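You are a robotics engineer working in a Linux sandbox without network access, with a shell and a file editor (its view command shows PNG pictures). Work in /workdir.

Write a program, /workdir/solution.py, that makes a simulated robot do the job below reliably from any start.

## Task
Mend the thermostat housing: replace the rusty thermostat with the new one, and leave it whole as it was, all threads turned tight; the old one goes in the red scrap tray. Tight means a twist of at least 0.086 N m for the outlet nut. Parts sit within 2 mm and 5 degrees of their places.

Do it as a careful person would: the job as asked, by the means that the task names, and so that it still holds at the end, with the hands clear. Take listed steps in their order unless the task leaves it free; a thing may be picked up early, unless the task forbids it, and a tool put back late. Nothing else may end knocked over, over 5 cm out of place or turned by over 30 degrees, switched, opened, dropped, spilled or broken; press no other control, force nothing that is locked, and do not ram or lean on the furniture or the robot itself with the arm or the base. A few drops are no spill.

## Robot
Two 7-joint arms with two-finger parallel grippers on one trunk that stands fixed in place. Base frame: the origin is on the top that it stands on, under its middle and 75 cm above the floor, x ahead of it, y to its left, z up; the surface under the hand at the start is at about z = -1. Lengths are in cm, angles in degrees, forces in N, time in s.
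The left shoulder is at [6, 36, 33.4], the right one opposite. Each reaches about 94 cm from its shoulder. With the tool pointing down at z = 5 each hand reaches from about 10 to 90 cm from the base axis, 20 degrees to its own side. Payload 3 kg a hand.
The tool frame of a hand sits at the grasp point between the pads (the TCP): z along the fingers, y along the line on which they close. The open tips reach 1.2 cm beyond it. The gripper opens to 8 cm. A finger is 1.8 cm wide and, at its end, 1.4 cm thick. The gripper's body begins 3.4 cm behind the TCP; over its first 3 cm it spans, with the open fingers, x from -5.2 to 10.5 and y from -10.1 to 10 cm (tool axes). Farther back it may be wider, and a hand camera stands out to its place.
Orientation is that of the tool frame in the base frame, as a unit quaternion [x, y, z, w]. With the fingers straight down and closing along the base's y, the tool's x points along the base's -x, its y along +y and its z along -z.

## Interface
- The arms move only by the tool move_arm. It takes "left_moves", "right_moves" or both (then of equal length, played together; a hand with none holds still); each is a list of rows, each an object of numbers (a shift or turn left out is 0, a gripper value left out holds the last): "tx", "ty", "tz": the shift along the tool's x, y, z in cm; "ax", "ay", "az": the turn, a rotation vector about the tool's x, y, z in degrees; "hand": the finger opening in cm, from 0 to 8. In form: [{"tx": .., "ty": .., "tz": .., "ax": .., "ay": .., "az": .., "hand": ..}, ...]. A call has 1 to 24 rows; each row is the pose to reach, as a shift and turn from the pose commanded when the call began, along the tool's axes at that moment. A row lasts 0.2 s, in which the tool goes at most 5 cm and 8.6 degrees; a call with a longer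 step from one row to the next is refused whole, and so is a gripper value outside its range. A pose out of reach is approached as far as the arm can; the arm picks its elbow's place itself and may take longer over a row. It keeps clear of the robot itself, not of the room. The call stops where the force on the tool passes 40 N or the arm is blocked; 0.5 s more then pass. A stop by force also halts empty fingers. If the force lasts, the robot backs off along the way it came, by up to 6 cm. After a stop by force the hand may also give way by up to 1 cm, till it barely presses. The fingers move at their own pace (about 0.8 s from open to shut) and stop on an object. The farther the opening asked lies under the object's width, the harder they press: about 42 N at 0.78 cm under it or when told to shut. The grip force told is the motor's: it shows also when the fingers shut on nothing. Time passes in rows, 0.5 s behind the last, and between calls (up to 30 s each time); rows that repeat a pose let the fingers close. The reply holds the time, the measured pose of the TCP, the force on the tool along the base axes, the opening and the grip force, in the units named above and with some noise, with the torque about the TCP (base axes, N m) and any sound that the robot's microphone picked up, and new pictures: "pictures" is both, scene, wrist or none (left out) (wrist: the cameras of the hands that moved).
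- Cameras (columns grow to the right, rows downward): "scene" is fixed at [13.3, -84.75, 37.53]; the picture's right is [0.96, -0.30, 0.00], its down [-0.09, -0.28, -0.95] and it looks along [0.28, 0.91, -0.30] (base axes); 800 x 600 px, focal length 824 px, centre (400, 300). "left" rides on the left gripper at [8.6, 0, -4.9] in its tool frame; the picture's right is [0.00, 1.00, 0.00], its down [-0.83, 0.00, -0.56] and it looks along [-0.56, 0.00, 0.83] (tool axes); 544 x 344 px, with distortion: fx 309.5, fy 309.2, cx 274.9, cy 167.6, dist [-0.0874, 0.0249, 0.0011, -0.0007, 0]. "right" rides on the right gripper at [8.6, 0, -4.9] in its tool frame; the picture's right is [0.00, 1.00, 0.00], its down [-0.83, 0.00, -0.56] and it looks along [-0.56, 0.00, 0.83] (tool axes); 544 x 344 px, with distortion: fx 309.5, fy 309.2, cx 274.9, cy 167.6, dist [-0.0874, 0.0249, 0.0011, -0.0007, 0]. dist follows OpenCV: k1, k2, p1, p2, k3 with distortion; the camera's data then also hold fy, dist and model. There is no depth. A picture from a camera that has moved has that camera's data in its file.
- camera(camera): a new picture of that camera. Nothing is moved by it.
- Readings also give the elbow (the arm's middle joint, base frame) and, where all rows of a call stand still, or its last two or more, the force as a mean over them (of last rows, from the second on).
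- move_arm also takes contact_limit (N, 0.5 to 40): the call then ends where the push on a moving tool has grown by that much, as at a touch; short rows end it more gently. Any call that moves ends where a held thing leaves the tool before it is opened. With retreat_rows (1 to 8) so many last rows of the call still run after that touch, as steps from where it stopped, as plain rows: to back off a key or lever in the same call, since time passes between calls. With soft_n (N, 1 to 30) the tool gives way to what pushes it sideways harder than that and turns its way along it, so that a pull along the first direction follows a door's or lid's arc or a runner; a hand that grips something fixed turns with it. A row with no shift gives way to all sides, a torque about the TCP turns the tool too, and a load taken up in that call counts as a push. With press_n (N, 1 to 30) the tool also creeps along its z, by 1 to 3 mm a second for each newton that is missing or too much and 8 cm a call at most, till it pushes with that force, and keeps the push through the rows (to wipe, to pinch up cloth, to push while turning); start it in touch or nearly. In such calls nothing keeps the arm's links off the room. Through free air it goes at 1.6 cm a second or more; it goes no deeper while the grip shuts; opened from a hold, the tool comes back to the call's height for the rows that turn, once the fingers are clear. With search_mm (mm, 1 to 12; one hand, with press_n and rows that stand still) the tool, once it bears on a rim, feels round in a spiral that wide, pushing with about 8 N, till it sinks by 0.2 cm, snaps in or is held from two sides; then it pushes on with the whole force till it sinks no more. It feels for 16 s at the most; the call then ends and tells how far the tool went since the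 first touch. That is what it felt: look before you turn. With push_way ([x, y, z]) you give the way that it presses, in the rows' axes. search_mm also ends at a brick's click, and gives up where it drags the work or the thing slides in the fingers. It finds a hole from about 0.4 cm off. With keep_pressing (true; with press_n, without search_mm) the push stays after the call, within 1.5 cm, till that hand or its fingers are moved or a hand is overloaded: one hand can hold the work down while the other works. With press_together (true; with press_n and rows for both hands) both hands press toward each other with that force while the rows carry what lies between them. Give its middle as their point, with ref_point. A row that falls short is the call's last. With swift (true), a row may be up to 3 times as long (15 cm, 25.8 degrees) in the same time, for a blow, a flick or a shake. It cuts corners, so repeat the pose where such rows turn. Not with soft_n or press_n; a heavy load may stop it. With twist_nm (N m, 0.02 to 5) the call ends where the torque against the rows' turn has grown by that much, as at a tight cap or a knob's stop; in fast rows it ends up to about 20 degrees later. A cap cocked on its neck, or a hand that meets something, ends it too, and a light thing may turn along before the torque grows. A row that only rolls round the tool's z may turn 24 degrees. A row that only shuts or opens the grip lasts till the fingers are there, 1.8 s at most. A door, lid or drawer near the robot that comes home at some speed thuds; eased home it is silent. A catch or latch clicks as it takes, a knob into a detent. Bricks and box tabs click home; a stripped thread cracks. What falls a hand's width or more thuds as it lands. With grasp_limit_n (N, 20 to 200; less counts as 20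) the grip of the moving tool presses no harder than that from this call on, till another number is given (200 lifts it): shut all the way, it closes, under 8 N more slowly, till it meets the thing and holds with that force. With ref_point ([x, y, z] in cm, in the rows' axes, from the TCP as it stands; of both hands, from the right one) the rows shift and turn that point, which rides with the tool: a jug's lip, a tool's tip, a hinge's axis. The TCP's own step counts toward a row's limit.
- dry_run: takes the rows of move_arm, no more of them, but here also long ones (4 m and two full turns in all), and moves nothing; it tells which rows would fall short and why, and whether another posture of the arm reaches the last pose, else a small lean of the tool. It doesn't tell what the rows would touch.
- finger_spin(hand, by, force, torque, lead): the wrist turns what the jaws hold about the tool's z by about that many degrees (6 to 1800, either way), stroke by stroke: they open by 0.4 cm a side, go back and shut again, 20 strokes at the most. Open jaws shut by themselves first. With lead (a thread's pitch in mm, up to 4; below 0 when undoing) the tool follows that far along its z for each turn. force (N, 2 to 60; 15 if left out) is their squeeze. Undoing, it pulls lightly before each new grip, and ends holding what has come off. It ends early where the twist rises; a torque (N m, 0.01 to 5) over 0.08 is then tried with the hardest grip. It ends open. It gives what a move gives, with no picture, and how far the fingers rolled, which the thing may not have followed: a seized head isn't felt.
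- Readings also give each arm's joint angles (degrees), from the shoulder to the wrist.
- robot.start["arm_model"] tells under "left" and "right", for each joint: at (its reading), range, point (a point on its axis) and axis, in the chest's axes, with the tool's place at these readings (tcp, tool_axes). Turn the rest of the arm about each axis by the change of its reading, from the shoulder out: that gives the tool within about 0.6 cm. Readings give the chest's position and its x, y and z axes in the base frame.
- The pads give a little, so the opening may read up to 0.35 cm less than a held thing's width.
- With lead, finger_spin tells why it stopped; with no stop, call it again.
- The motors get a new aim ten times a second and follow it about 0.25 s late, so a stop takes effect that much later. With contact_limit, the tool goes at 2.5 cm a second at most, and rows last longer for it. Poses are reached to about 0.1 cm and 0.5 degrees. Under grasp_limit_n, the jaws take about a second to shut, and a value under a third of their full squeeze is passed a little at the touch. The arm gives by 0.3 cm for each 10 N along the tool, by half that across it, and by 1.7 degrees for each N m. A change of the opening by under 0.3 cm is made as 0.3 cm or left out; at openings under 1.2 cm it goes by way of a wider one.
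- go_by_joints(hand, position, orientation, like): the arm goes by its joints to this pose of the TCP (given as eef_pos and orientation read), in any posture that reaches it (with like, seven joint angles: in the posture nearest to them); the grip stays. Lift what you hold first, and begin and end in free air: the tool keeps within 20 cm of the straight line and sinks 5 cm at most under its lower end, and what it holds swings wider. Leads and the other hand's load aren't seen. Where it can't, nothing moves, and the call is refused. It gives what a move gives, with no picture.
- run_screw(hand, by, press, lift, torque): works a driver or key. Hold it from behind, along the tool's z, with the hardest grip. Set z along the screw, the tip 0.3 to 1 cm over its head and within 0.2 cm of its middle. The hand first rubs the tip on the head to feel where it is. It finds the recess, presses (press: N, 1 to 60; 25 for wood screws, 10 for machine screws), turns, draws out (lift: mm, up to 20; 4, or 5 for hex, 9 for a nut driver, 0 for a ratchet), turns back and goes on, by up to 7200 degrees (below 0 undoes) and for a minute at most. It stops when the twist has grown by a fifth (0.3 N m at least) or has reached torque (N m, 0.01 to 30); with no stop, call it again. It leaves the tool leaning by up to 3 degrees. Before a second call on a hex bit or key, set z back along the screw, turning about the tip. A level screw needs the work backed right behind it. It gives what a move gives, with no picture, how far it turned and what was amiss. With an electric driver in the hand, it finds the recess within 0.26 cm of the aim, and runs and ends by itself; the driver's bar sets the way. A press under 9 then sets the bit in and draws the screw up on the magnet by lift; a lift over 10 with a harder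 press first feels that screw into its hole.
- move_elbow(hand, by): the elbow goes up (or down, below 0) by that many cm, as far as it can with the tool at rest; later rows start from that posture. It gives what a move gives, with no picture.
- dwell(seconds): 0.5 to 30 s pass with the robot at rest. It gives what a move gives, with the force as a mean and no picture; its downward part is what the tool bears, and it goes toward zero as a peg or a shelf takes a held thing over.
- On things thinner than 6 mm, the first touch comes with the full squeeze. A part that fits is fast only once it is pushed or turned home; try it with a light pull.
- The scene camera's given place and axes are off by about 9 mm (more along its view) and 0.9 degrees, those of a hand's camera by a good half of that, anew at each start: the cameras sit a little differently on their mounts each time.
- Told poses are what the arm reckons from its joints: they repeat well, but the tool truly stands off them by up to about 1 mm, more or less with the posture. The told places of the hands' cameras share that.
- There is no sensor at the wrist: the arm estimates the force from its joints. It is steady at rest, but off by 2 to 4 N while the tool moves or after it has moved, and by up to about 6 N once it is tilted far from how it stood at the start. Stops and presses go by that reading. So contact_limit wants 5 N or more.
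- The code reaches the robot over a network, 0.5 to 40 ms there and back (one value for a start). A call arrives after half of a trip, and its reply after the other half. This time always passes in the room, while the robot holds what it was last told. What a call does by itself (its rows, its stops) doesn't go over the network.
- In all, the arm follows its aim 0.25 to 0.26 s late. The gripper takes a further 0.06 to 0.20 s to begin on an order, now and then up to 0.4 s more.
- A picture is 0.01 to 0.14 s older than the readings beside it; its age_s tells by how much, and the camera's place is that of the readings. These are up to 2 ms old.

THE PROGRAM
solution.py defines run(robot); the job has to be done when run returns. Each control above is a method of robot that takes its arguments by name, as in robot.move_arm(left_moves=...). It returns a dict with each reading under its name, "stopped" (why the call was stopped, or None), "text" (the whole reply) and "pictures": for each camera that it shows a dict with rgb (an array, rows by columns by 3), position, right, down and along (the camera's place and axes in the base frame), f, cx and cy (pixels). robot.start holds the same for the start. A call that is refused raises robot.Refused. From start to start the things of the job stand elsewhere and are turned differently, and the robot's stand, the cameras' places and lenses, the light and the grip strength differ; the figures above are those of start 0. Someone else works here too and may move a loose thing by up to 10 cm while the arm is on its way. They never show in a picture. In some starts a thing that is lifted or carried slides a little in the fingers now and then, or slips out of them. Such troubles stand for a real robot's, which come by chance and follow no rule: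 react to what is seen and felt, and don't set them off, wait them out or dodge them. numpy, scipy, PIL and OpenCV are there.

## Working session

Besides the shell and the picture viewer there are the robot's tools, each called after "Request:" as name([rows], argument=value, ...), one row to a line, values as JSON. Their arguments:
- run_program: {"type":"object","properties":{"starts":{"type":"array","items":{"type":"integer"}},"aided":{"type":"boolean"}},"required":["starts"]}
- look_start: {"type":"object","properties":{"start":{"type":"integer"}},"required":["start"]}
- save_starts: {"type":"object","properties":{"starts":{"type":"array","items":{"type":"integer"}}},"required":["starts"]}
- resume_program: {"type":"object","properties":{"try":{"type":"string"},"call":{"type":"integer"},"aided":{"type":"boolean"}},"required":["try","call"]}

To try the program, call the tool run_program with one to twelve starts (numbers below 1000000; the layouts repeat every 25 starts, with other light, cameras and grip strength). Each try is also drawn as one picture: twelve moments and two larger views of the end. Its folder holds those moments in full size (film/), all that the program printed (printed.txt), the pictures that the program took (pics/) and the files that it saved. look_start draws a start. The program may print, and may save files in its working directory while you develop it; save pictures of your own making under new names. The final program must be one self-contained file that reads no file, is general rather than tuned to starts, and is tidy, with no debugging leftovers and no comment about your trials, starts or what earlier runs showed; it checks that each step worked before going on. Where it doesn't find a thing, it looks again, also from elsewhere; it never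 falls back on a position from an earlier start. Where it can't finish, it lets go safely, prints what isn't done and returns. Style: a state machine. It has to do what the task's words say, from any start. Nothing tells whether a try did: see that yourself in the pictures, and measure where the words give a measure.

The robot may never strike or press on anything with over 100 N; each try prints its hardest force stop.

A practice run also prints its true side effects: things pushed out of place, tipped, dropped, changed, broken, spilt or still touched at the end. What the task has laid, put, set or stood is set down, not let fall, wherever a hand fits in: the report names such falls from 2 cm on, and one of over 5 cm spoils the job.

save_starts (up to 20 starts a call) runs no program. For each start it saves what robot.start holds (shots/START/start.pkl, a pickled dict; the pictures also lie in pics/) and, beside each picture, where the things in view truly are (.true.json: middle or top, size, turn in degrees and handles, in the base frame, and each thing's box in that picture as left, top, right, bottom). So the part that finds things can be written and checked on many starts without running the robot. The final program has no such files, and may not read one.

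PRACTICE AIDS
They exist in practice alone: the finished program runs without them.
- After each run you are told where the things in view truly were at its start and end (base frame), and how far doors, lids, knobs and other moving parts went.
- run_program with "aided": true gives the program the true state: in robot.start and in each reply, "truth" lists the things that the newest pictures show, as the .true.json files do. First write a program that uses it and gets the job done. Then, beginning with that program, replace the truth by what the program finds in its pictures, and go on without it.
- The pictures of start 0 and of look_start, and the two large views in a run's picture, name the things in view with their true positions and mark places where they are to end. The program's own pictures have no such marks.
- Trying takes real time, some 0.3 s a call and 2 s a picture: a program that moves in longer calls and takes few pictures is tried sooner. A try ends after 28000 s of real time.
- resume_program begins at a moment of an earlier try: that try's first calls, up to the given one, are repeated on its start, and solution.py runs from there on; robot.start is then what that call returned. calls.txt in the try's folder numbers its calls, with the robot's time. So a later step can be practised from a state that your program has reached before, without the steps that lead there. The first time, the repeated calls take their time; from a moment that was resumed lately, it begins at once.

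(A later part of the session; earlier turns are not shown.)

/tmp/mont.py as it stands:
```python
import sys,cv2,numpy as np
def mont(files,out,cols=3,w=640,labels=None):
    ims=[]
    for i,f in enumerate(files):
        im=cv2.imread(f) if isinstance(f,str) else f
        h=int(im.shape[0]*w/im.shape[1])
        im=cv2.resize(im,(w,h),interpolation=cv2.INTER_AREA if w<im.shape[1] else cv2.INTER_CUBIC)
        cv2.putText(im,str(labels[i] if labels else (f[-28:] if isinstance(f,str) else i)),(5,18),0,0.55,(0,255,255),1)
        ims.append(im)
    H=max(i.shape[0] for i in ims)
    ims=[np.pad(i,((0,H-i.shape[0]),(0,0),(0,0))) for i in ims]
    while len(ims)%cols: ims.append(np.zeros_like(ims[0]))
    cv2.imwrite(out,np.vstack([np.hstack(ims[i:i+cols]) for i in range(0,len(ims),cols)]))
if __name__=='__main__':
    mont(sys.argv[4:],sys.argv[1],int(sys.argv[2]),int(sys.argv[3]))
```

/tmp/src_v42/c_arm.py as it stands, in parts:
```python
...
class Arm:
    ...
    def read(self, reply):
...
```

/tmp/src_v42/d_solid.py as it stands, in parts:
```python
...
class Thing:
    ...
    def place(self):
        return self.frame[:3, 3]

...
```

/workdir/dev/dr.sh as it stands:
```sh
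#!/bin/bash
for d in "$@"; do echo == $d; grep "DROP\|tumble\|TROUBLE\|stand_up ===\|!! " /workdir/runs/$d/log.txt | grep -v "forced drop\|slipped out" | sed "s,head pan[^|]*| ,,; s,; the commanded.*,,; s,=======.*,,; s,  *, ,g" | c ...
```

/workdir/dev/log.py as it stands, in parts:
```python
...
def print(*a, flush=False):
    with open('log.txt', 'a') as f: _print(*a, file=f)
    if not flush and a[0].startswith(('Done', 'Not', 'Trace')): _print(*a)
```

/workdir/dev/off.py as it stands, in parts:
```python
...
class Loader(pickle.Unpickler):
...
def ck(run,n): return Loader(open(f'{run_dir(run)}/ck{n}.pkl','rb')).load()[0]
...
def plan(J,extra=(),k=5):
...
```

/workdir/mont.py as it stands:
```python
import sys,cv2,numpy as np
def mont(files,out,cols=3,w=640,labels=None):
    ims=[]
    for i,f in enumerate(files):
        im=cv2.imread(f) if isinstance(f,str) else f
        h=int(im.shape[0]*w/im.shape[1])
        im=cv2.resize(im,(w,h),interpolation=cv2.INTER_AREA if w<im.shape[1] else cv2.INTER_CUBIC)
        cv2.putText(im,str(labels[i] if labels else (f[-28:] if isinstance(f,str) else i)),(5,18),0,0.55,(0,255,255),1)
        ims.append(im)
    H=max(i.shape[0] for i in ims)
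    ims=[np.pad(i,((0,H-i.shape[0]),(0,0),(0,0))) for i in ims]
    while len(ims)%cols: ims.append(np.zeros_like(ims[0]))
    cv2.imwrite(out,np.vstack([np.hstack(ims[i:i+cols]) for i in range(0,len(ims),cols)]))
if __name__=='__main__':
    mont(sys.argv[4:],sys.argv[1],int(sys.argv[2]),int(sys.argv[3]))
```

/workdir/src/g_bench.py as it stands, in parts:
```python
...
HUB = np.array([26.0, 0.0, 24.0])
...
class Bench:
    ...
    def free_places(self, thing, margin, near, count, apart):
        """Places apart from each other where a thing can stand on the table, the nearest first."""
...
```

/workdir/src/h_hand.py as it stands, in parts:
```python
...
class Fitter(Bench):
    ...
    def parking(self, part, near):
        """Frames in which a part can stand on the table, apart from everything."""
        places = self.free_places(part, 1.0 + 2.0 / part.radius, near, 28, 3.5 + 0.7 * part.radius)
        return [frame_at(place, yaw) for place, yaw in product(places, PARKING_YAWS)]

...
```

```bash
cd /workdir && export OMP_NUM_THREADS=1 OPENBLAS_NUM_THREADS=1 && cat > /tmp/a.py <<'E'
exec(open('dev/off.py').read())
J=ck('051_start522',241); b=J.bench
P=b.parking(J.outlet,(J.housing.place+HUB)/2)
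pl=np.array([f[:3,3] for f in P[::6]]); print(pl[:,:2].tolist())
ims=[plan(J,pl[:,:2])]
for m in (0.3,):
    pl=np.array(b.free_places(J.outlet,m,(J.housing.place+HUB)/2,28,3.5+.7*J.outlet.radius)); ims.append(plan(J,pl[:,:2]))
print(J.outlet.radius,J.housing.place,J.housing.yaw)
cv2.imwrite('view/m.png',np.hstack(ims))
E
python /tmp/a.py
```

```text
[[25.0, 23.0], [43.0, -31.0], [32.0, -38.0], [33.0, 26.0], [51.0, -30.0], [41.0, 27.0], [25.0, 31.0], [30.0, -46.0], [59.0, -28.0], [33.0, 34.0], [56.0, -36.0], [47.0, 32.0], [23.0, -50.0], [15.0, -53.0], [30.0, -54.0], [62.0, -41.0]]
5.920000000000001 [ 24.07 -12.06  -0.8 ] -62.38765437855883
```

View /workdir/view/m.png

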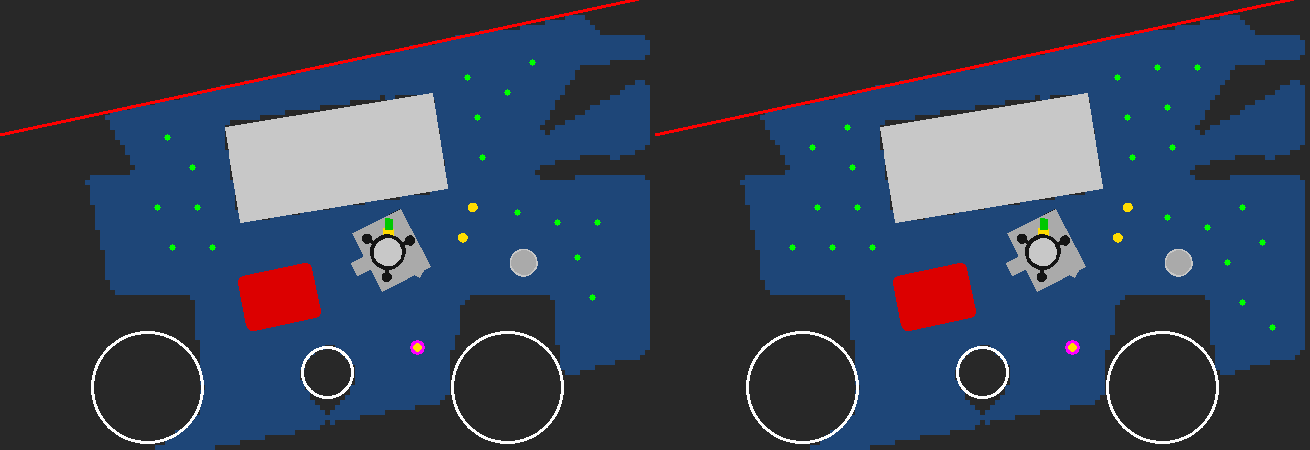

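```bash
cd /workdir && grep -v " sees \| go \|settle" runs/051_start522/log.txt | cut -c1-190 | head -90; ls runs | grep -E "start(22|[0-9]*(22|47|72|97))$"
```

```text
   0      0  survey ========= cpu 0
   7      9   seat_camera left [-0.1  0.   0. ]
  14     17   seat_camera right [-0.4   0.4   0.45]
  14     17   spot housing 0.36 [ 20.21 -19.16  -1.25] -62.88 0.0 err [-0.16 -0.29 -0.35] 0.1 tilt 0
  14     17   spot scrap tray 0.5 [15.08  9.65 -1.64] 101.71 0.0 
  14     17   spot leaflet 0.43 [33.36 -3.33 -1.15] 9.16 0.0 
  14     17   spot new thermostat 0.46 [ 21.98 -39.22  -0.79] -1.91 0.0 err [-0.02 -0.42  0.09] 0.1 tilt 0
  14     17  calibrate ========= cpu 3
  14     17   take_up left
  21     37    approach left [ 18.46 -15.39  12.75 -65.     0.  ] cost l1 q [ 66.  16.  10. 132.  -5.  32.  15.]
  26     42    approach left [  22.88  -15.98   12.75 -130.      0.  ] cost l0 q [ 52.  19.  20. 128. -11.  34. -51.]
  31     46    approach left [  24.22  -20.23   12.75 -195.      0.  ] cost l1 q [  44.   27.   29.  118.  -20.   40. -110.]
  33     47   calibrate 0.83 [-0.1  -0.07  0.18] [-0.08 -0.27 -0.13] [ 20.4  -18.97  -0.8 ] err [ 0.03 -0.1   0.1 ] -0.1 tilt 0
  33     47  undo_nut ========= cpu 4
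  36     62   approach left [ 20.4  -18.97  12.9  -83.08   0.  ] cost l3 r228 l2 r2 l1 r2 l1 q [ 64.  21.  11. 124.  -6.  36.  -4.]
  45     70   grasp housing 3.18 35.0 [-0.07  0.   10.02] F [-0.5  2.  -0.6]
  47     71   check_hold housing 0.88 gap 3.18 fit [-0.12  0.03 10.03] [-0.1 -0.2  0. ] hold [-0.07  0.   10.02]  err [-0.01 -0.15  0.06] -0.0 tilt 0
  50     73   approach left [ 24.   -11.98  10.75 -83.39   0.26] cost l2 q [ 58.  17.  10. 135.  -6.  29. -10.]
  51     73   check_hold housing 0.88 gap 3.18 fit [-0.09  0.04 10.07] [-0.1 -0.2  0. ] hold [-0.07  0.   10.02]  err [ 0.08 -0.07  0.07] -0.0 tilt 0
  53     74   check_hold housing 0.87 gap 3.18 fit [-0.07  0.07 10.02] [-0.1 -0.1  0.1] hold [-0.07  0.   10.02]  err [ 0.06 -0.08  0.08] -0.0 tilt 0
  61     85   approach left [  26.25  -16.42   12.9  -243.17    0.  ] cost l2 q [  35.   24.   34.  124.  -22.   38. -159.]
  77    101   wrench_nut 30 None 26/-17 26/-16 24/-8 err [ 0.11 -0.06  0.29] -29.5 tilt 0 hyaw [-153.0]
 104    216   grasp nut 1.24 34.7 [ 0.07 -0.    1.52] F [ 0.6  1.1 -0.5]
 106    217   check_hold nut 1.0 gap 1.24 fit [ 0.07 -0.    1.51] [ 0. -0.  0.] hold [ 0.07 -0.    1.52]  err [ 0.1  -0.09  0.05] -0.5 tilt 0
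 109    222   approach left [  26.97  -26.95   12.92 -240.     -0.3 ] cost l15 l29 q [  45.   39.   30.  100.  -25.   48. -154.]
 110    222   check_hold nut 0.9 gap 1.24 fit [ 0.07 -0.    1.49] [-0.  0. -0.] hold [ 0.07 -0.    1.52]  err [ 0.06 -0.04  0.01] -0.1 tilt 0
 112    227   check_hold nut 0.95 gap 1.24 fit [ 0.07 -0.    1.53] [-0.  0.  0.] hold [ 0.07 -0.    1.52]  err [ 0.07 -0.05  0.04] -0.0 tilt 0
 117    232  undo_nut ========= cpu 18
 117    232    take_up left
 124    245   approach left [  26.78   -7.89   12.9  -123.19    0.  ] cost l2 r4 l10 l3 r4 l10 q [ 60.  10.   4. 140.  -2.  30. -57.]
 139    260   wrench_nut 30 None 24/-25 24/15 22/9 err [ 0.05 -0.05  0.26] -29.5 tilt 0 hyaw [-153.0]
 166    374   grasp nut 1.24 35.2 [0.17 0.   1.59] F [0.  2.1 2. ]
 168    375   check_hold nut 0.95 gap 1.24 fit [0.17 0.   1.53] [0. 0. 0.] hold [0.17 0.   1.59]  err [0.03 0.02 0.02] -0.3 tilt 0
 171    380   approach left [  32.83  -29.     12.99 -180.     -0.1 ] cost l21 l29 q [  58.   41.   11.   89.  -10.   50. -107.]
 172    380   check_hold nut 0.9 gap 1.24 fit [0.17 0.   1.57] [-0.  0. -0.] hold [0.17 0.   1.59]  err [ 0.05 -0.1   0.02] 0.2 tilt 0
 174    385   check_hold nut 0.92 gap 1.24 fit [0.17 0.   1.55] [ 0.  0. -0.] hold [0.17 0.   1.59]  err [ 0.14 -0.07  0.1 ] 0.3 tilt 0
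 179    390  undo_nut ========= cpu 21
 179    390    take_up left
 185    401   approach left [ 19.13 -11.83  12.9   -2.94   0.  ] cost l2 r4 l10 l3 r229 l11 q [ 63.  12.  11. 138.  -5.  30.  76.]
 201    416   wrench_nut 30 None 24/-18 24/-10 24/3 err [-0.04 -0.07  0.3 ] -29.3 tilt 0 hyaw [-152.0]
 228    530   grasp nut 1.24 34.9 [ 0.04 -0.    1.52] F [0.1 1.  0.5]
 230    531   check_hold nut 1.0 gap 1.24 fit [ 0.04 -0.    1.53] [ 0.  0. -0.] hold [ 0.04 -0.    1.52]  err [-0.01 -0.02 -0.01] 0.0 tilt 0
 233    536   approach left [  5.02 -18.03  12.92 -60.     0.1 ] cost l25 l40 q [ 69.  19.  22. 129. -12.  34.  40.]
 234    536   check_hold nut 1.0 gap 1.24 fit [ 0.04 -0.    1.49] [-0. -0.  0.] hold [ 0.04 -0.    1.52]  err [-0.03 -0.06  0.05] 0.3 tilt 0
 236    542   check_hold nut 1.0 gap 1.24 fit [ 0.04 -0.    1.53] [-0. -0.  0.] hold [ 0.04 -0.    1.52]  err [-0.02 -0.03  0.07] -0.2 tilt 0
 241    547  remove_outlet ========= cpu 24
 241    547    TROUBLE in approach no hand gets there l128 r3 l19 l1 r123
REMOVE_OUTLET: no hand gets there
 241    547  recover ========= cpu 25
 243    550  remove_outlet ========= cpu 25
 243    550    TROUBLE in approach no hand gets there l141 r3 l19 l1 r123
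REMOVE_OUTLET: no hand gets there
 243    550  recover ========= cpu 26
 245    554  remove_outlet ========= cpu 26
 245    554    TROUBLE in approach no hand gets there l141 r3 l18 l1 r123
REMOVE_OUTLET: no hand gets there
 245    554  recover ========= cpu 27
 247    557  remove_outlet ========= cpu 27
 247    557    TROUBLE in approach no hand gets there l141 r3 l19 l1 r123
REMOVE_OUTLET: no hand gets there
 247    557  recover ========= cpu 28
 249    560  remove_outlet ========= cpu 28
 249    560    TROUBLE in approach no hand gets there l141 r3 l19 l1 r123
REMOVE_OUTLET: no hand gets there
 249    560  recover ========= cpu 30
 251    564  remove_outlet ========= cpu 30
 251    564    TROUBLE in approach no hand gets there l141 r3 l19 l1 r123
REMOVE_OUTLET: no hand gets there
 251    564  recover ========= cpu 31
 253    566  remove_outlet ========= cpu 31
 253    566    TROUBLE in approach no hand gets there l141 r3 l19 l1 r123
REMOVE_OUTLET: no hand gets there
 253    566  recover ========= cpu 32
 255    569  remove_outlet ========= cpu 32
 255    569    TROUBLE in approach no hand gets there l141 r3 l19 l1 r123
REMOVE_OUTLET: no hand gets there
 255    569  recover ========= cpu 33
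 257    572  remove_outlet ========= cpu 33
 257    572    TROUBLE in approach no hand gets there l141 r3 l19 l1 r123
REMOVE_OUTLET: no hand gets there
 257    572  recover ========= cpu 34
 257    572  give_up ========= cpu 34
Not done: scrapping the rusty thermostat, seating the new thermostat, refitting the outlet, tightening the nuts, putting the housing back
 262    579  END
019_start22
034_start222
042_start422
051_start522
```

```bash
cd /workdir && ls -la dev shots | head -60; ls runs | tr '\n' ' '; for d in runs/039_* runs/042_* runs/051_*; do echo -n "$d: "; ls $d | grep '^ck' | sed 's/ck//; s/.pkl//' | sort -n | head -4 | tr '\n' ' '; echo; done; df -h /workdir | tail -1
```

```text
dev:
total 148
drwxr-xr-x 2 agent agent 4096 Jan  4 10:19 .
drwxr-xr-x 9 agent agent 4096 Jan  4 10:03 ..
-rw-r--r-- 1 agent agent 1424 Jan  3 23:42 aid.py
-rw-r--r-- 1 agent agent 4141 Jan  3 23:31 base0.py
-rw-r--r-- 1 agent agent 1247 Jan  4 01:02 dims.json
-rwxr-xr-x 1 agent agent  260 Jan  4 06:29 dr.sh
-rw-r--r-- 1 agent agent 1104 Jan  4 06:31 drop.py
-rw-r--r-- 1 agent agent 1133 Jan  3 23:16 e1.py
-rw-r--r-- 1 agent agent 1365 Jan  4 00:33 e10.py
-rw-r--r-- 1 agent agent 3063 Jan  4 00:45 e11.py
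-rw-r--r-- 1 agent agent 1060 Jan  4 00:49 e12.py
-rw-r--r-- 1 agent agent 1225 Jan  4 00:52 e13.py
-rw-r--r-- 1 agent agent 1688 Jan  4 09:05 e14.py
-rw-r--r-- 1 agent agent  671 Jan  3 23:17 e2.py
-rw-r--r-- 1 agent agent  857 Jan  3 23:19 e3.py
-rw-r--r-- 1 agent agent  812 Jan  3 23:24 e4.py
-rw-r--r-- 1 agent agent  679 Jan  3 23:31 e5.py
-rw-r--r-- 1 agent agent 1982 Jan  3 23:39 e6.py
-rw-r--r-- 1 agent agent 3353 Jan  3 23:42 e7.py
-rw-r--r-- 1 agent agent 2780 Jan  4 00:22 e8.py
-rw-r--r-- 1 agent agent  618 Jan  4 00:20 e9.py
-rw-r--r-- 1 agent agent 3696 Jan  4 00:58 geo.py
-rw-r--r-- 1 agent agent 3300 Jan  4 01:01 geofit.py
-rw-r--r-- 1 agent agent 1870 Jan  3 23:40 kin0.py
-rw-r--r-- 1 agent agent 3073 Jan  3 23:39 layouts.json
-rw-r--r-- 1 agent agent 3080 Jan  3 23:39 layouts.py
-rw-r--r-- 1 agent agent 7324 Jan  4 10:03 log.py
-rw-r--r-- 1 agent agent  176 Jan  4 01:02 mount0.npy
-rw-r--r-- 1 agent agent 3502 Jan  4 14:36 off.py
-rw-r--r-- 1 agent agent  495 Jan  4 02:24 p1.py
-rw-r--r-- 1 agent agent  658 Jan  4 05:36 p2.py
-rwxr-xr-x 1 agent agent  436 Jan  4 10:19 sum.sh
-rwxr-xr-x 1 agent agent  267 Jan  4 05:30 tr.sh
-rw-r--r-- 1 agent agent  485 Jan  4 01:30 v.py
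-rw-r--r-- 1 agent agent  578 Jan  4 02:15 z.py

shots:
total 144
drwxr-xr-x 36 agent agent 4096 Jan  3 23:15 .
drwxr-xr-x  9 agent agent 4096 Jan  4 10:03 ..
drwxr-xr-x  3 agent agent 4096 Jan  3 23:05 0
drwxr-xr-x  3 agent agent 4096 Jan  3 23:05 1
drwxr-xr-x  3 agent agent 4096 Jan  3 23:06 10
drwxr-xr-x  3 agent agent 4096 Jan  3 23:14 1007
drwxr-xr-x  3 agent agent 4096 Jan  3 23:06 11
drwxr-xr-x  3 agent agent 4096 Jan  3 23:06 13
drwxr-xr-x  3 agent agent 4096 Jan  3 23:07 14
drwxr-xr-x  3 agent agent 4096 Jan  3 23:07 15
drwxr-xr-x  3 agent agent 4096 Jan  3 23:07 16
drwxr-xr-x  3 agent agent 4096 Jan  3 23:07 17
drwxr-xr-x  3 agent agent 4096 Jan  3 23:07 18
drwxr-xr-x  3 agent agent 4096 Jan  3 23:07 19
drwxr-xr-x  3 agent agent 4096 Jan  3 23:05 2
drwxr-xr-x  3 agent agent 4096 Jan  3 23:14 20
drwxr-xr-x  3 agent agent 4096 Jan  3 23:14 21
drwxr-xr-x  3 agent agent 4096 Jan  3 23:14 22
drwxr-xr-x  3 agent agent 4096 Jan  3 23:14 23
drwxr-xr-x  3 agent agent 4096 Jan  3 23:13 24
004_start7 005_start0 006_start0 007_start0 008_start0 009_start0 010_start2 011_start0 012_start0 013_start0 014_start0 015_start0 016_start0 017_start0 018_start20 018_start45 019_start1 019_start13 019_start15 019_start21 019_start22 019_start23 019_start24 019_start3 019_start38 019_start4 019_start57 019_start7 020_start0 020_start3 021_start0 021_start1 021_start13 021_start15 021_start3 021_start4 022_start3 023_start3 024_start3 025_start3 026_start3 027_start15 028_start10 028_start15 028_start17 028_start18 028_start23 028_start5 028_start6 028_start8 029_start6 030_start5 031_start5 032_start5 033_start101 033_start103 033_start106 033_start114 033_start119 033_start120 033_start126 033_start128 033_start131 033_start139 033_start144 033_start145 034_start204 034_start205 034_start206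 034_start209 034_start210 034_start211 034_start213 034_start215 034_start216 034_start217 034_start222 034_start237 035_start209 036_start6 037_start204 037_start205 037_start209 037_start215 038_start205 038_start209 038_start210 038_start211 038_start215 038_start300 038_start301 038_start302 038_start303 038_start306 038_start308 038_start319 039_start400 039_start401 039_start402 039_start403 039_start404 039_start405 039_start406 039_start408 039_start412 039_start413 039_start421 039_start423 040_start404 041_start404 042_start407 042_start409 042_start410 042_start411 042_start414 042_start415 042_start416 042_start417 042_start418 042_start420 042_start422 042_start424 043_start414 044_start414 045_start414 046_start414 047_start414 048_start414 049_start409 050_start409 051_start500 051_start501 051_start503 051_start504 051_start508 051_start511 051_start513 051_start515 051_start516 051_start519 051_start522 051_start523 runs/039_start400: 0 14 33 120 
runs/039_start401: 0 14 33 92 
runs/039_start402: 0 14 33 92 
runs/039_start403: 0 14 33 119 
runs/039_start404: 0 14 33 112 
runs/039_start405: 0 14 33 92 
runs/039_start406: 0 14 28 142 
runs/039_start408: 0 14 33 117 
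runs/039_start412: 0 14 34 128 
runs/039_start413: 0 14 33 118 
runs/039_start421: 0 14 33 91 
runs/039_start423: 0 14 33 120 
runs/042_start407: 0 34 
runs/042_start409: 0 14 33 93 
runs/042_start410: 0 14 34 121 
runs/042_start411: 0 14 33 118 
runs/042_start414: 0 14 33 49 
runs/042_start415: 0 34 
runs/042_start416: 0 14 33 117 
runs/042_start417: 0 14 33 116 
runs/042_start418: 0 14 34 121 
runs/042_start420: 0 14 33 92 
runs/042_start422: 0 14 33 117 
runs/042_start424: 0 14 33 88 
runs/051_start500: 0 14 33 55 
runs/051_start501: 0 14 33 93 
runs/051_start503: 0 14 33 119 
runs/051_start504: 0 14 33 111 
runs/051_start508: 0 14 33 56 
runs/051_start511: 0 14 33 118 
runs/051_start513: 0 14 33 58 
runs/051_start515: 0 14 36 57 
runs/051_start516: 0 14 33 118 
runs/051_start519: 0 14 33 114 
runs/051_start522: 0 14 33 117 
runs/051_start523: 0 14 33 51 
/dev/vda        252G  5.6G   76G   7% /
```

```bash
cd /workdir && dev/dr.sh 051_start511 | head -30; dev/dr.sh 051_start515 | head -30;  dev/dr.sh 051_start519 | head -20; grep "dry:" runs/051_start519/log.txt | head -5; grep -c "dry:" runs/051_*/log.txt runs/042_*/log.txt runs/039_*/log.txt
```

```text
== 051_start511
 256 566 DROP outlet [ 25.77 -8.48 13.75 -87.86 -0.03] from housing 6.8
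 293 602 tumble outlet 0.92 at [29.8 -1.51 2.25] [28.62 -3.47 3.61] lean 113.88 way 68.58 err [-2.08 0.84 -0.07] -52.3 tilt 114
 293 602 stand_up 
 293 602 TROUBLE in approach no hand gets there l5 l4 r3
 295 616 TROUBLE in approach no hand gets there l3 r3 l128 r125 l33 l125 r241
 297 628 stand_up 
 297 628 TROUBLE in approach no hand gets there l5 l4 r3
 299 632 TROUBLE in approach no hand gets there l3 r3 l128 r125 l125 l125 r241
 301 643 stand_up 
 301 643 TROUBLE in approach no hand gets there l6 l4 r3
 303 647 TROUBLE in approach no hand gets there l3 r3 l128 r125 l125 l125 r241
 305 658 stand_up 
 305 658 TROUBLE in approach no hand gets there l6 l4 r3
 307 662 TROUBLE in approach no hand gets there l3 r3 l128 r125 l125 l125 r241
 309 672 stand_up 
 309 672 TROUBLE in approach no hand gets there l6 l4 r3
 311 676 TROUBLE in approach no hand gets there l3 r3 l128 r125 l125 l125 r241
 313 687 stand_up 
 313 687 TROUBLE in approach no hand gets there l6 l4 r3
 315 691 TROUBLE in approach no hand gets there l3 r3 l128 r125 l125 l125 r241
 317 702 stand_up 
 317 702 TROUBLE in approach no hand gets there l6 l4 r3
 319 706 TROUBLE in approach no hand gets there l3 r3 l128 r125 l125 l125 r241
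 321 715 stand_up 
 321 715 TROUBLE in approach no hand gets there l6 l4 r3
 323 719 TROUBLE in approach no hand gets there l3 r3 l128 r125 l125 l125 r241
 325 729 stand_up 
 325 729 TROUBLE in approach no hand gets there l6 l4 r3
== 051_start515
 54 86 DROP housing [ 22.8 -12.66 14.16 -114.32 -28.09] from housing
 130 254 DROP nut [ 38.07 9.88 13.16 -60. -0.26] from housing 25.9
 131 255 !! move_arm heard: thud
 170 302 tumble nut 0.98 at [37.85 10.09 -0.46] [37.97 10.11 -0.15] lean 0.92 way -104.17 err [-0.03 -0. -0.1 ] 29.7 tilt 0
 221 450 DROP nut [29.45 -0.75 13.62 -2.02 0.08] from housing 12.3
 222 451 !! move_arm heard: thud
 259 491 tumble nut 0.98 at [29.6 -0.94 -0.46] [29.5 -0.75 -0.11] lean 0.44 way 175.45 err [-0.01 -0.05 -0.06] -29.3 tilt 0
 365 722 DROP rusty thermostat [ 20.51 -13.27 12.26 -13.83 0. ] from housing 0.0
 407 772 tumble rusty thermostat 0.91 at [ 20.6 -13.32 4.38] [ 20.43 -13.28 7.63] lean 176.5 way 9.69 err [-0.05 0.04 1.36] -0.2 tilt 0
 407 772 stand_up 
 424 800 !! move_arm stopped in row 7 (left hand): the held thing left the tool
 424 800 TROUBLE in approach the left arm stopped: stopped in row 7 (left hand): the held thing left the tool
 458 839 tumble rusty thermostat 0.87 at [ 20.29 -13.5 3.89] [ 20.45 -13.29 7.56] lean 177.02 way 39.4 err [-0.07 0.08 1.28] 0.2 tilt 0
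 458 839 stand_up 
 468 852 TROUBLE in grasp the rusty thermostat is not in the jaws as it should be
 506 904 tumble rusty thermostat 0.91 at [ 20.75 -13.52 4.38] [ 20.82 -13.41 7.68] lean 175.9 way -5.25 err [-0.13 0.07 1.4 ] 0.1 tilt 0
 506 904 stand_up 
 528 949 TROUBLE in stand_up something stands where the rusty thermostat was to go
 541 976 TROUBLE in recover the rusty thermostat was put down askew
 573 1012 tumble rusty thermostat 0.98 at [37.49 28.01 1.92] [36.36 26.12 1.26] lean 65.27 way 57.1 err [-0.01 0.01 -0.07] -0.3 tilt 65
 573 1012 stand_up 
 626 1102 TROUBLE in approach no hand gets there l1 r227 l283 l282 r228
 724 1338 DROP new thermostat [ 38.1 19.3 13.56 -118.7 -0.03] from housing 37.0
 725 1338 !! move_arm heard: thud
 805 1450 DROP outlet [ 43.24 15.07 13.98 -39.43 0. ] from housing 36.2
 841 1492 TROUBLE in approach no hand gets there l129 l136
== 051_start519
 111 224 DROP nut [ 34.05 23. 5.1 180. 0.11] from housing 16.4
 148 264 tumble nut 0.96 at [34.11 22.73 -0.81] [33.95 22.7 -0.17] lean 0.83 way 53.52 err [-0.05 0.01 -0.02] 29.8 tilt 0
 292 602 TROUBLE in approach no hand gets there l228 r159 r1 r1 l124
 308 638 DROP rusty thermostat [ 32.98 -12.01 13.32 -0.01 0.55] from housing 25.0
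 309 639 !! move_arm heard: thud
 349 690 tumble rusty thermostat 0.83 at [ 28.51 -13.04 2.33] [ 31.19 -12.4 1.22] lean 65.58 way -167.5 err [-0.06 -0.01 0.08] -0.5 tilt 65
 349 690 stand_up 
 392 724 TROUBLE in approach no hand gets there r22 r23 r19 r229
 421 738 TROUBLE in approach no hand gets there r22 r234 r19 r230
 450 747 TROUBLE in approach no hand gets there r22 r237 r19 r229
 369    724    dry: right hand would fall short: row 1, 2, 3, 4, 5, 6 (row 1: joint 5, 6 at its end (1 is at the shoulder); short by 22.9 cm and 99.0 degrees; another posture of th
 370    724    dry: right hand would fall short: row 1, 2, 3, 4, 5, 6 (row 1: joint 5, 6 at its end (1 is at the shoulder); short by 22.9 cm and 99.0 degrees; another posture of th
 371    724    dry: right hand would fall short: row 1, 2, 3, 4, 5, 6 (row 1: joint 5, 6 at its end (1 is at the shoulder); short by 22.9 cm and 99.0 degrees; another posture of th
 372    724    dry: right hand would fall short: row 1, 2, 3, 4, 5, 6 (row 1: joint 5, 6 at its end (1 is at the shoulder); short by 22.9 cm and 99.0 degrees; another posture of th
 373    724    dry: right hand would fall short: row 1, 2, 3, 4, 5, 6 (row 1: joint 5, 6 at its end (1 is at the shoulder); short by 22.9 cm and 99.0 degrees; another posture of th
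runs/051_start500/log.txt:9
runs/051_start501/log.txt:1
runs/051_start503/log.txt:0
runs/051_start504/log.txt:21
runs/051_start508/log.txt:0
runs/051_start511/log.txt:0
runs/051_start513/log.txt:0
runs/051_start515/log.txt:1
runs/051_start516/log.txt:3
runs/051_start519/log.txt:240
runs/051_start522/log.txt:0
runs/051_start523/log.txt:0
runs/042_start407/log.txt:0
runs/042_start409/log.txt:0
runs/042_start410/log.txt:0
runs/042_start411/log.txt:0
runs/042_start414/log.txt:0
runs/042_start415/log.txt:0
runs/042_start416/log.txt:2
runs/042_start417/log.txt:0
runs/042_start418/log.txt:0
runs/042_start420/log.txt:0
runs/042_start422/log.txt:0
runs/042_start424/log.txt:0
runs/039_start400/log.txt:0
runs/039_start401/log.txt:0
runs/039_start402/log.txt:0
runs/039_start403/log.txt:0
runs/039_start404/log.txt:3
runs/039_start405/log.txt:1
runs/039_start406/log.txt:0
runs/039_start408/log.txt:0
runs/039_start412/log.txt:0
runs/039_start413/log.txt:24
runs/039_start421/log.txt:0
runs/039_start423/log.txt:0
```

```bash
cd /workdir && grep -v "dry:" runs/051_start519/log.txt | awk '$1>=345 && $1<=395' | cut -c1-200; grep -v "dry:" runs/051_start515/log.txt | awk '$1>=800' | cut -c1-200 | head -70
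```

```text
 347    689   approach right [ 30.25 -10.19  10.75 240.     0.  ] cost r8 r2 l1 q [  75.   -3.  -30.  164.   -6.   19. -190.]
 349    690   likely_places rusty thermostat 3 [ 28.51 -13.04   2.33] [32.45 -7.62 -4.08] [ 26.54 -15.5    8.25] [ 24.57 -18.95  -4.57] true ([29.4, -12.8, 2.0], 65)
 349    690   tumble rusty thermostat 0.83 at [ 28.51 -13.04   2.33] [ 31.19 -12.4    1.22] lean 65.58 way -167.5 err [-0.06 -0.01  0.08] -0.5 tilt 65
 349    690  stand_up ========= cpu 54
 353    702   approach right [ 27.05 -13.32   8.12 192.5   30.  ] cost r2 r2 l1 q [  28.   -0.   17.  165. -126.   19.  -25.]
 354    702   sees rusty thermostat True 0.99 [ 31.15 -12.43   1.22] -173.32 err [-0.1  -0.04  0.08] -0.3 tilt 65
 356    703   sees rusty thermostat True 0.99 [ 31.14 -12.41   1.22] -173.46 err [-0.11 -0.02  0.08] -0.5 tilt 65
 359    705   settle [-0.02 -0.06  0.  ] [ 0.23 -0.13] F [ 0.1  0.1 -1.6]
 361    709   settle [ 0.01 -0.03  0.01] [ 0.23 -0.13] F [ 1.3  0.1 -1.5]
 363    711   grasp rusty thermostat 1.97 38.8 [2.72 0.   3.82] F [ 1.6 -0.2 -1.4]
 365    713   check_hold rusty thermostat 0.81 gap 1.97 fit [ 2.65 -0.    3.79] [-0.1 -1.3  0.2] hold [2.72 0.   3.82] SLID err [-0.07 -0.05  0.04] -0.4 tilt 65
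 365    713    take_up right
 392    724    TROUBLE in approach no hand gets there r22 r23 r19 r229
 392    724  recover ========= cpu 63
 394    726   check_hold rusty thermostat 0.92 gap 1.97 fit [ 2.65 -0.03  3.78] [ 0.   0.  -0.1] hold [ 2.65 -0.    3.79]  err [-0.06 -0.    0.09] 0.3 tilt 57
 394    726    take_up right
UNDO_NUT: the left arm stopped: forced drop
RECOVER: the housing has slipped out of the fingers
UNDO_NUT: the left arm stopped: forced drop
RECOVER: the nut has slipped out of the fingers
UNDO_NUT: the left arm stopped: forced drop
RECOVER: the nut has slipped out of the fingers
SCRAP_OLD: the left arm stopped: forced drop
RECOVER: the rusty thermostat has slipped out of the fingers
STAND_UP: the left arm stopped: stopped in row 7 (left hand): the held thing left the tool; the commanded pose is now the measured one
RECOVER: the rusty thermostat has slipped out of the fingers
STAND_UP: the rusty thermostat is not in the jaws as it should be
STAND_UP: something stands where the rusty thermostat was to go
RECOVER: the rusty thermostat was put down askew
FIT_NEW: the left arm stopped: forced drop
RECOVER: the new thermostat has slipped out of the fingers
 800   1443   grasp outlet 3.21 37.9 [0.05 0.   4.77] F [ 0.3 -0.7  0.9]
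 802   1444   check_hold outlet 0.8 gap 3.21 fit [ 0.02 -0.01  4.76] [ 0.  -0.1  0.1] hold [0.05 0.   4.77]  err [-0.04 -0.01 -0.01] -0.3 tilt 0
 805   1450     DROP outlet [ 43.24  15.07  13.98 -39.43   0.  ] from housing 36.2
 808   1454    TROUBLE in approach the left arm stopped: forced drop l84 l95
FIT_OUTLET: the left arm stopped: forced drop
 808   1454  recover ========= cpu 126
 810   1454    TROUBLE in check_hold the outlet has slipped out of the fingers
RECOVER: the outlet has slipped out of the fingers
 810   1454  recover ========= cpu 126
 812   1457  search ========= cpu 126
 815   1462   approach left [ 38.32  20.95  21.9  -50.     0.  ] cost l0 q [ 63. -30. -41. 160. -27.  46.  -5.]
 820   1468   approach left [  48.09   20.95   21.9  -130.      0.  ] cost l1 q [ 90. -21. -71. 144. -28.  46. -90.]
 825   1474   approach left [  49.79   11.32   21.9  -210.      0.  ] cost l1 q [ 124.  -31.  -92.  132.  -40.   54. -152.]
 827   1475   sees outlet True 0.92 [44.08 16.44 -0.1 ] 50.75 err [-0.03  0.01 -0.  ] -0.3 tilt 0
 827   1475  fit_outlet ========= cpu 127
 831   1485   approach left [  44.08   16.44    8.4  -209.25    0.  ] cost l2 r18 l81 r307 l1 l1 r1 q [ 133.  -32. -115.  146.  -59.   34. -141.]
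 832   1485   sees outlet True 0.86 [44.12 16.45 -0.1 ] 50.7 err [ 0.01  0.01 -0.  ] -0.3 tilt 0
 834   1486   sees outlet True 0.86 [44.12 16.42 -0.1 ] 50.69 err [ 0.01 -0.01 -0.  ] -0.3 tilt 0
 835   1486   settle [-0.03 -0.03  0.  ] [ 0.12 -0.11] F [ 1.  -0.7 -0.6]
 837   1490   settle [ 0.01  0.   -0.01] [ 0.12 -0.11] F [ 0.5 -0.6  0.7]
 839   1492   grasp outlet 3.21 37.8 [-0.01 -0.    4.79] F [ 0.9 -0.5  0.9]
 841   1492   check_hold outlet 0.81 gap 3.21 fit [-0.01  0.03  4.78] [-0.  -0.2  0. ] hold [-0.01 -0.    4.79]  err [ 0.02 -0.01 -0.01] -0.3 tilt 0
 841   1492    TROUBLE in approach no hand gets there l129 l136
FIT_OUTLET: no hand gets there
 841   1492  recover ========= cpu 128
 843   1493   check_hold outlet 0.82 gap 3.21 fit [-0.01  0.02  4.78] [-0.  -0.2  0.1] hold [-0.01 -0.    4.79]  err [ 0.01  0.05 -0.02] -0.3 tilt 0
 846   1497   approach left [  44.02   16.      6.79 -180.     -0.11] cost l1 q [ 141.  -31. -122.  145.  -58.   31. -112.]
 847   1497   check_hold outlet 0.91 gap 3.21 fit [ 0.02 -0.01  4.77] [-0.1 -0.2  0. ] hold [-0.01 -0.    4.79]  err [-0.06  0.04 -0.05] -0.4 tilt 0
 849   1498   check_hold outlet 0.67 gap 3.21 fit [ 0.01 -0.    4.78] [-0.  -0.3  0.1] hold [-0.01 -0.    4.79]  err [-0.04 -0.03 -0.  ] 0.2 tilt 0
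 850   1500   go [ 0.04 -0.03  0.12] F [ 1.2 -0.9  1.7] 3.21
 854   1504   sees outlet True 0.87 [44.08 15.98 -0.1 ] 80.12 err [-0.01  0.01 -0.  ] 0.1 tilt 0
 854   1504  fit_outlet ========= cpu 128
 857   1506   approach left [  44.08   15.98    8.4  -179.88    0.  ] cost l2 r18 l81 r307 l0 l1 r1 q [ 137.  -29. -118.  146.  -54.   32. -114.]
 858   1506   sees outlet True 0.89 [44.06 15.96 -0.1 ] 80.08 err [-0.02 -0.   -0.  ] 0.1 tilt 0
 860   1508   sees outlet True 0.87 [44.04 15.97 -0.1 ] 80.03 err [-0.04  0.01 -0.  ] 0.0 tilt 0
 861   1508   settle [ 0.06 -0.02 -0.05] [ 0.31 -0.23] F [ 1.1 -1.   0.9]
 863   1512   settle [ 0.04 -0.03 -0.04] [ 0.31 -0.23] F [ 1.3 -0.4  0.8]
 865   1513   grasp outlet 3.21 38.1 [0.01 0.   4.76] F [ 1.2 -0.6  0.8]
 867   1514   check_hold outlet 0.76 gap 3.21 fit [ 0.02 -0.    4.73] [-0.1 -0.2  0.1] hold [0.01 0.   4.76]  err [-0.04 -0.02 -0.03] 0.1 tilt 0
 867   1514    TROUBLE in approach no hand gets there l129 l136
FIT_OUTLET: no hand gets there
 867   1514  recover ========= cpu 129
 869   1515   check_hold outlet 0.76 gap 3.21 fit [ 0.02 -0.01  4.72] [-0.2 -0.2  0. ] hold [0.01 0.   4.76]  err [-0.05 -0.04 -0.05] 0.0 tilt 0
 872   1518   approach left [  44.01   16.      6.76 -180.     -0.23] cost l1 q [ 141.  -30. -123.  145.  -57.   30. -112.]
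 873   1518   check_hold outlet 0.92 gap 3.21 fit [0.   0.03 4.76] [-0.1 -0.2  0.1] hold [0.01 0.   4.76]  err [ 0.05  0.06 -0.02] 0.0 tilt 0
 875   1520   check_hold outlet 0.71 gap 3.21 fit [0.03 0.01 4.74] [-0.1 -0.2  0.2] hold [0.01 0.   4.76]  err [-0.05  0.   -0.04] 0.0 tilt 0
 876   1522   go [ 0.04 -0.01  0.09] F [-1.2  0.5  2.3] 3.21
 880   1525   sees outlet True 0.88 [44.03 15.98 -0.1 ] 79.8 err [ 0.05  0.01 -0.  ] -0.2 tilt 0
 880   1525  fit_outlet ========= cpu 130
 883   1528   approach left [  44.03   15.98    8.4  -160.2     0.  ] cost l2 r18 l81 r307 l0 l1 r1 q [ 141.  -25. -121.  147.  -49.   29.  -97.]
 884   1528   sees outlet True 0.87 [44.04 15.98 -0.1 ] 79.86 err [ 0.06  0.01 -0.  ] -0.1 tilt 0
 886   1529   sees outlet True 0.89 [44.   15.99 -0.1 ] 79.83 err [ 0.02  0.02 -0.  ] -0.2 tilt 0
 887   1530   settle [ 0.02 -0.02  0.01] [ 0.21 -0.25] F [ 1.1 -0.6 -0.1]
 897   1539   settle [ 0.08 -0.03 -0.01] [ 0.21 -0.23] F [ 0.2  0.3 -1.3]
 899   1540   grasp outlet 3.27 38.1 [0.01 0.   4.79] F [ 0.8 -0.2 -0.7]
```

```bash
cd /workdir && export OMP_NUM_THREADS=1 OPENBLAS_NUM_THREADS=1 && cat > /tmp/a.py <<'E'
exec(open('dev/off.py').read())
import os,re
out=[]
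for d in sorted(glob.glob('runs/03[3489]_*')+glob.glob('runs/042_*')+glob.glob('runs/051_*')):
    ns=sorted(int(f[2:-4]) for f in os.listdir(d) if f.startswith('ck'))
    for n in ns[:5]:
        try: J,st=Loader(open(f'{d}/ck{n}.pkl','rb')).load()
        except Exception as e: print(d,'ERR',e); break
        if st=='UNDO_NUT':
            s=int(d.split('start')[1]); b=J.bench
            out.append((s%25,s,d,n,[(*t.place[:2].round(),round(t.yaw)) for t in (J.housing,J.tray,J.leaflet,J.new)],b.wall,b.bare.shape)); break
for o in sorted(out,key=lambda o:o[:2]): print(o[0],o[2][5:],o[3],np.array(o[4],int).tolist(),o[5],o[6])
E
python /tmp/a.py
```

```text
Traceback (most recent call last):
  File "/tmp/a.py", line 11, in <module>
    out.append((s%25,s,d,n,[(*t.place[:2].round(),round(t.yaw)) for t in (J.housing,J.tray,J.leaflet,J.new)],b.wall,b.bare.shape)); break
                                                                                                             ^^^^^^
AttributeError: 'Fitter' object has no attribute 'wall'
```

```bash
cd /workdir && export OMP_NUM_THREADS=1 OPENBLAS_NUM_THREADS=1 && sed -i "s/,b.wall,b.bare.shape/,getattr(b,'wall',None),b.bare.shape/" /tmp/a.py && python /tmp/a.py
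```

```text
0 038_start300 33 [[21, -6, 4], [18, 10, 102], [41, -14, 22], [23, -26, 1]] None (56, 121)
0 039_start400 33 [[21, -6, 4], [18, 10, 102], [41, -13, 23], [23, -26, 0]] [  0.98   0.21 -62.06] (120, 131)
0 051_start500 33 [[21, -6, 4], [18, 10, 101], [41, -14, 23], [23, -27, 2]] [  0.98   0.2  -61.79] (120, 131)
1 038_start301 33 [[20, -11, 19], [15, 22, 99], [41, -12, 16], [33, -26, -1]] None (56, 121)
1 039_start401 33 [[20, -11, 18], [15, 21, 100], [41, -11, 15], [33, -26, -2]] [  0.99   0.17 -61.21] (120, 131)
1 051_start501 33 [[21, -11, 19], [15, 21, 100], [41, -11, 16], [33, -26, 2]] [  0.99   0.16 -61.33] (120, 131)
2 038_start302 33 [[20, -11, -15], [20, 12, 94], [38, -28, 10], [23, -31, -3]] None (56, 121)
2 039_start402 33 [[20, -11, -15], [20, 12, 93], [38, -28, 10], [23, -31, -2]] [  1.     0.05 -63.63] (120, 131)
3 038_start303 33 [[12, 16, 42], [26, 36, 84], [42, 16, 6], [16, -4, 1]] None (56, 121)
3 039_start403 33 [[12, 16, 42], [26, 37, 82], [41, 16, 7], [16, -4, 3]] [  1.    -0.09 -64.37] (120, 131)
3 051_start503 33 [[12, 16, 42], [26, 36, 84], [42, 16, 7], [17, -4, 1]] [  1.    -0.09 -64.94] (120, 131)
4 034_start204 33 [[22, -21, 31], [18, 10, 102], [35, -7, 24], [27, -37, 0]] None (56, 121)
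4 039_start404 33 [[22, -21, 31], [18, 10, 103], [35, -7, 24], [27, -37, 1]] [  0.98   0.22 -62.37] (120, 131)
4 051_start504 33 [[22, -21, 31], [17, 10, 103], [35, -7, 25], [27, -37, -2]] [  0.97   0.22 -62.38] (120, 131)
5 034_start205 33 [[19, 12, -64], [29, 39, 75], [36, -1, -17], [10, -10, 1]] None (56, 121)
5 038_start205 33 [[19, 12, -64], [29, 39, 75], [36, -1, -17], [10, -10, 1]] None (56, 121)
5 039_start405 33 [[19, 12, -64], [29, 40, 74], [35, -3, -17], [10, -10, 0]] [  0.97  -0.25 -61.11] (120, 131)
6 034_start206 28 [[7, -14, 67], [11, 14, 98], [35, -17, 3], [26, -10, -1]] None (56, 121)
6 038_start306 36 [[8, -14, 68], [12, 13, 100], [35, -18, 3], [27, -10, 1]] None (56, 121)
6 039_start406 28 [[7, -14, 68], [11, 13, 99], [35, -18, 3], [26, -11, -2]] [  0.99   0.16 -56.15] (120, 131)
8 038_start308 33 [[21, -2, -26], [20, 18, 93], [35, -1, 5], [11, -23, 0]] None (56, 121)
8 039_start408 33 [[21, -2, -26], [20, 19, 91], [35, -1, 5], [11, -23, -1]] [  1.     0.04 -63.53] (120, 131)
8 051_start508 33 [[21, -2, -26], [20, 19, 92], [35, -1, 5], [12, -22, 0]] [  1.     0.05 -63.37] (120, 131)
9 034_start209 33 [[23, -11, -9], [25, 17, 80], [38, -13, -1], [9, -23, 0]] None (56, 121)
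9 038_start209 33 [[23, -11, -9], [25, 17, 81], [38, -13, -1], [9, -23, 0]] None (56, 121)
9 042_start409 33 [[23, -11, -9], [25, 16, 81], [39, -14, -2], [10, -23, 0]] [  0.99  -0.17 -64.63] (120, 131)
10 034_start210 33 [[10, 18, 59], [22, 39, 89], [40, 11, 6], [15, -2, 1]] None (56, 121)
10 038_start210 34 [[10, 18, 59], [22, 39, 88], [40, 11, 6], [15, -2, 1]] None (56, 121)
10 042_start410 34 [[10, 18, 59], [23, 39, 87], [40, 12, 6], [15, -2, 1]] [  1.    -0.04 -63.89] (120, 131)
11 034_start211 33 [[22, -18, 49], [21, 20, 86], [35, -4, 0], [7, -11, 1]] None (56, 121)
11 038_start211 33 [[22, -18, 49], [21, 20, 87], [35, -4, 0], [7, -11, 1]] None (56, 121)
11 042_start411 33 [[22, -18, 48], [21, 20, 89], [36, -5, 0], [7, -11, 1]] [  1.    -0.05 -63.27] (120, 131)
11 051_start511 33 [[22, -18, 48], [21, 20, 89], [36, -5, 0], [7, -11, 0]] [  1.    -0.05 -63.28] (120, 131)
12 034_start237 36 [[9, 17, 22], [25, 42, 81], [40, 25, -15], [12, -7, -1]] None (56, 121)
12 039_start412 34 [[9, 17, 22], [25, 42, 82], [40, 25, -14], [11, -8, 1]] [  0.99  -0.14 -61.61] (120, 131)
13 034_start213 33 [[12, -18, -47], [20, 12, 91], [40, -2, 0], [29, -16, 3]] None (56, 121)
13 039_start413 33 [[12, -18, -47], [20, 13, 90], [40, -3, 1], [29, -16, -1]] [  1.     0.02 -62.66] (120, 131)
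13 051_start513 33 [[11, -18, -47], [20, 13, 91], [40, -3, 0], [29, -16, 1]] [  1.     0.03 -62.52] (120, 131)
14 042_start414 33 [[16, -17, -34], [23, 27, 86], [43, 9, 0], [32, -11, 0]] [  1.    -0.04 -64.47] (120, 131)
15 034_start215 34 [[10, -19, 23], [21, 7, 78], [34, -21, -5], [25, -46, -2]] None (56, 121)
15 038_start215 36 [[10, -19, 23], [21, 7, 78], [35, -21, -5], [25, -46, 0]] None (56, 121)
15 051_start515 36 [[10, -19, 23], [21, 7, 78], [34, -21, -5], [24, -46, 1]] [  0.97  -0.22 -61.81] (120, 131)
16 034_start216 33 [[19, -12, -56], [20, 8, 87], [38, -20, 0], [19, -29, 0]] None (56, 121)
16 042_start416 33 [[19, -12, -56], [20, 8, 86], [37, -20, -1], [19, -29, 0]] [  1.    -0.07 -62.41] (120, 131)
16 051_start516 33 [[19, -12, -56], [20, 8, 87], [37, -20, -1], [19, -29, -2]] [  1.    -0.05 -62.56] (120, 131)
17 034_start217 33 [[16, 11, -30], [26, 29, 77], [35, -9, -16], [11, -21, 0]] None (56, 121)
17 042_start417 33 [[16, 11, -30], [26, 30, 77], [35, -9, -17], [12, -21, -1]] [  0.98  -0.22 -61.7 ] (120, 131)
18 042_start418 34 [[11, -17, -11], [14, 19, 99], [35, 1, 12], [20, 6, -1]] [  0.99   0.15 -59.66] (120, 131)
19 038_start319 33 [[17, 14, 22], [28, 37, 79], [39, -3, -11], [21, -5, 1]] None (56, 121)
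19 051_start519 33 [[17, 14, 21], [27, 37, 77], [39, -4, -10], [21, -5, -3]] [  0.98  -0.2  -62.23] (120, 131)
20 042_start420 33 [[21, -5, -10], [21, 20, 90], [37, -9, 4], [22, -21, -1]] [  1.     0.01 -63.5 ] (120, 131)
21 039_start421 33 [[22, -8, -22], [20, 19, 90], [34, 4, 3], [3, -16, 1]] [  1.  -0. -62.] (120, 131)
22 034_start222 33 [[20, -19, -63], [16, 10, 102], [34, -4, 9], [22, -39, -1]] None (56, 121)
22 042_start422 33 [[20, -19, -62], [15, 10, 103], [33, -2, 9], [22, -39, 1]] [  0.97   0.22 -60.27] (120, 131)
22 051_start522 33 [[20, -19, -63], [15, 10, 102], [33, -3, 9], [22, -39, -2]] [  0.98   0.21 -60.12] (120, 131)
23 039_start423 33 [[16, 10, -151], [3, -14, 7], [-13, -9, 175], [-1, 20, 0]] [ -1.     0.02 -36.16] (120, 131)
23 051_start523 33 [[16, 10, -151], [3, -14, 7], [-13, -9, 175], [-1, 20, 0]] [ -1.     0.02 -35.25] (120, 131)
24 042_start424 33 [[24, -3, 13], [20, 23, 86], [37, 2, -11], [13, -23, -1]] [  1.    -0.08 -61.68] (120, 131)
```

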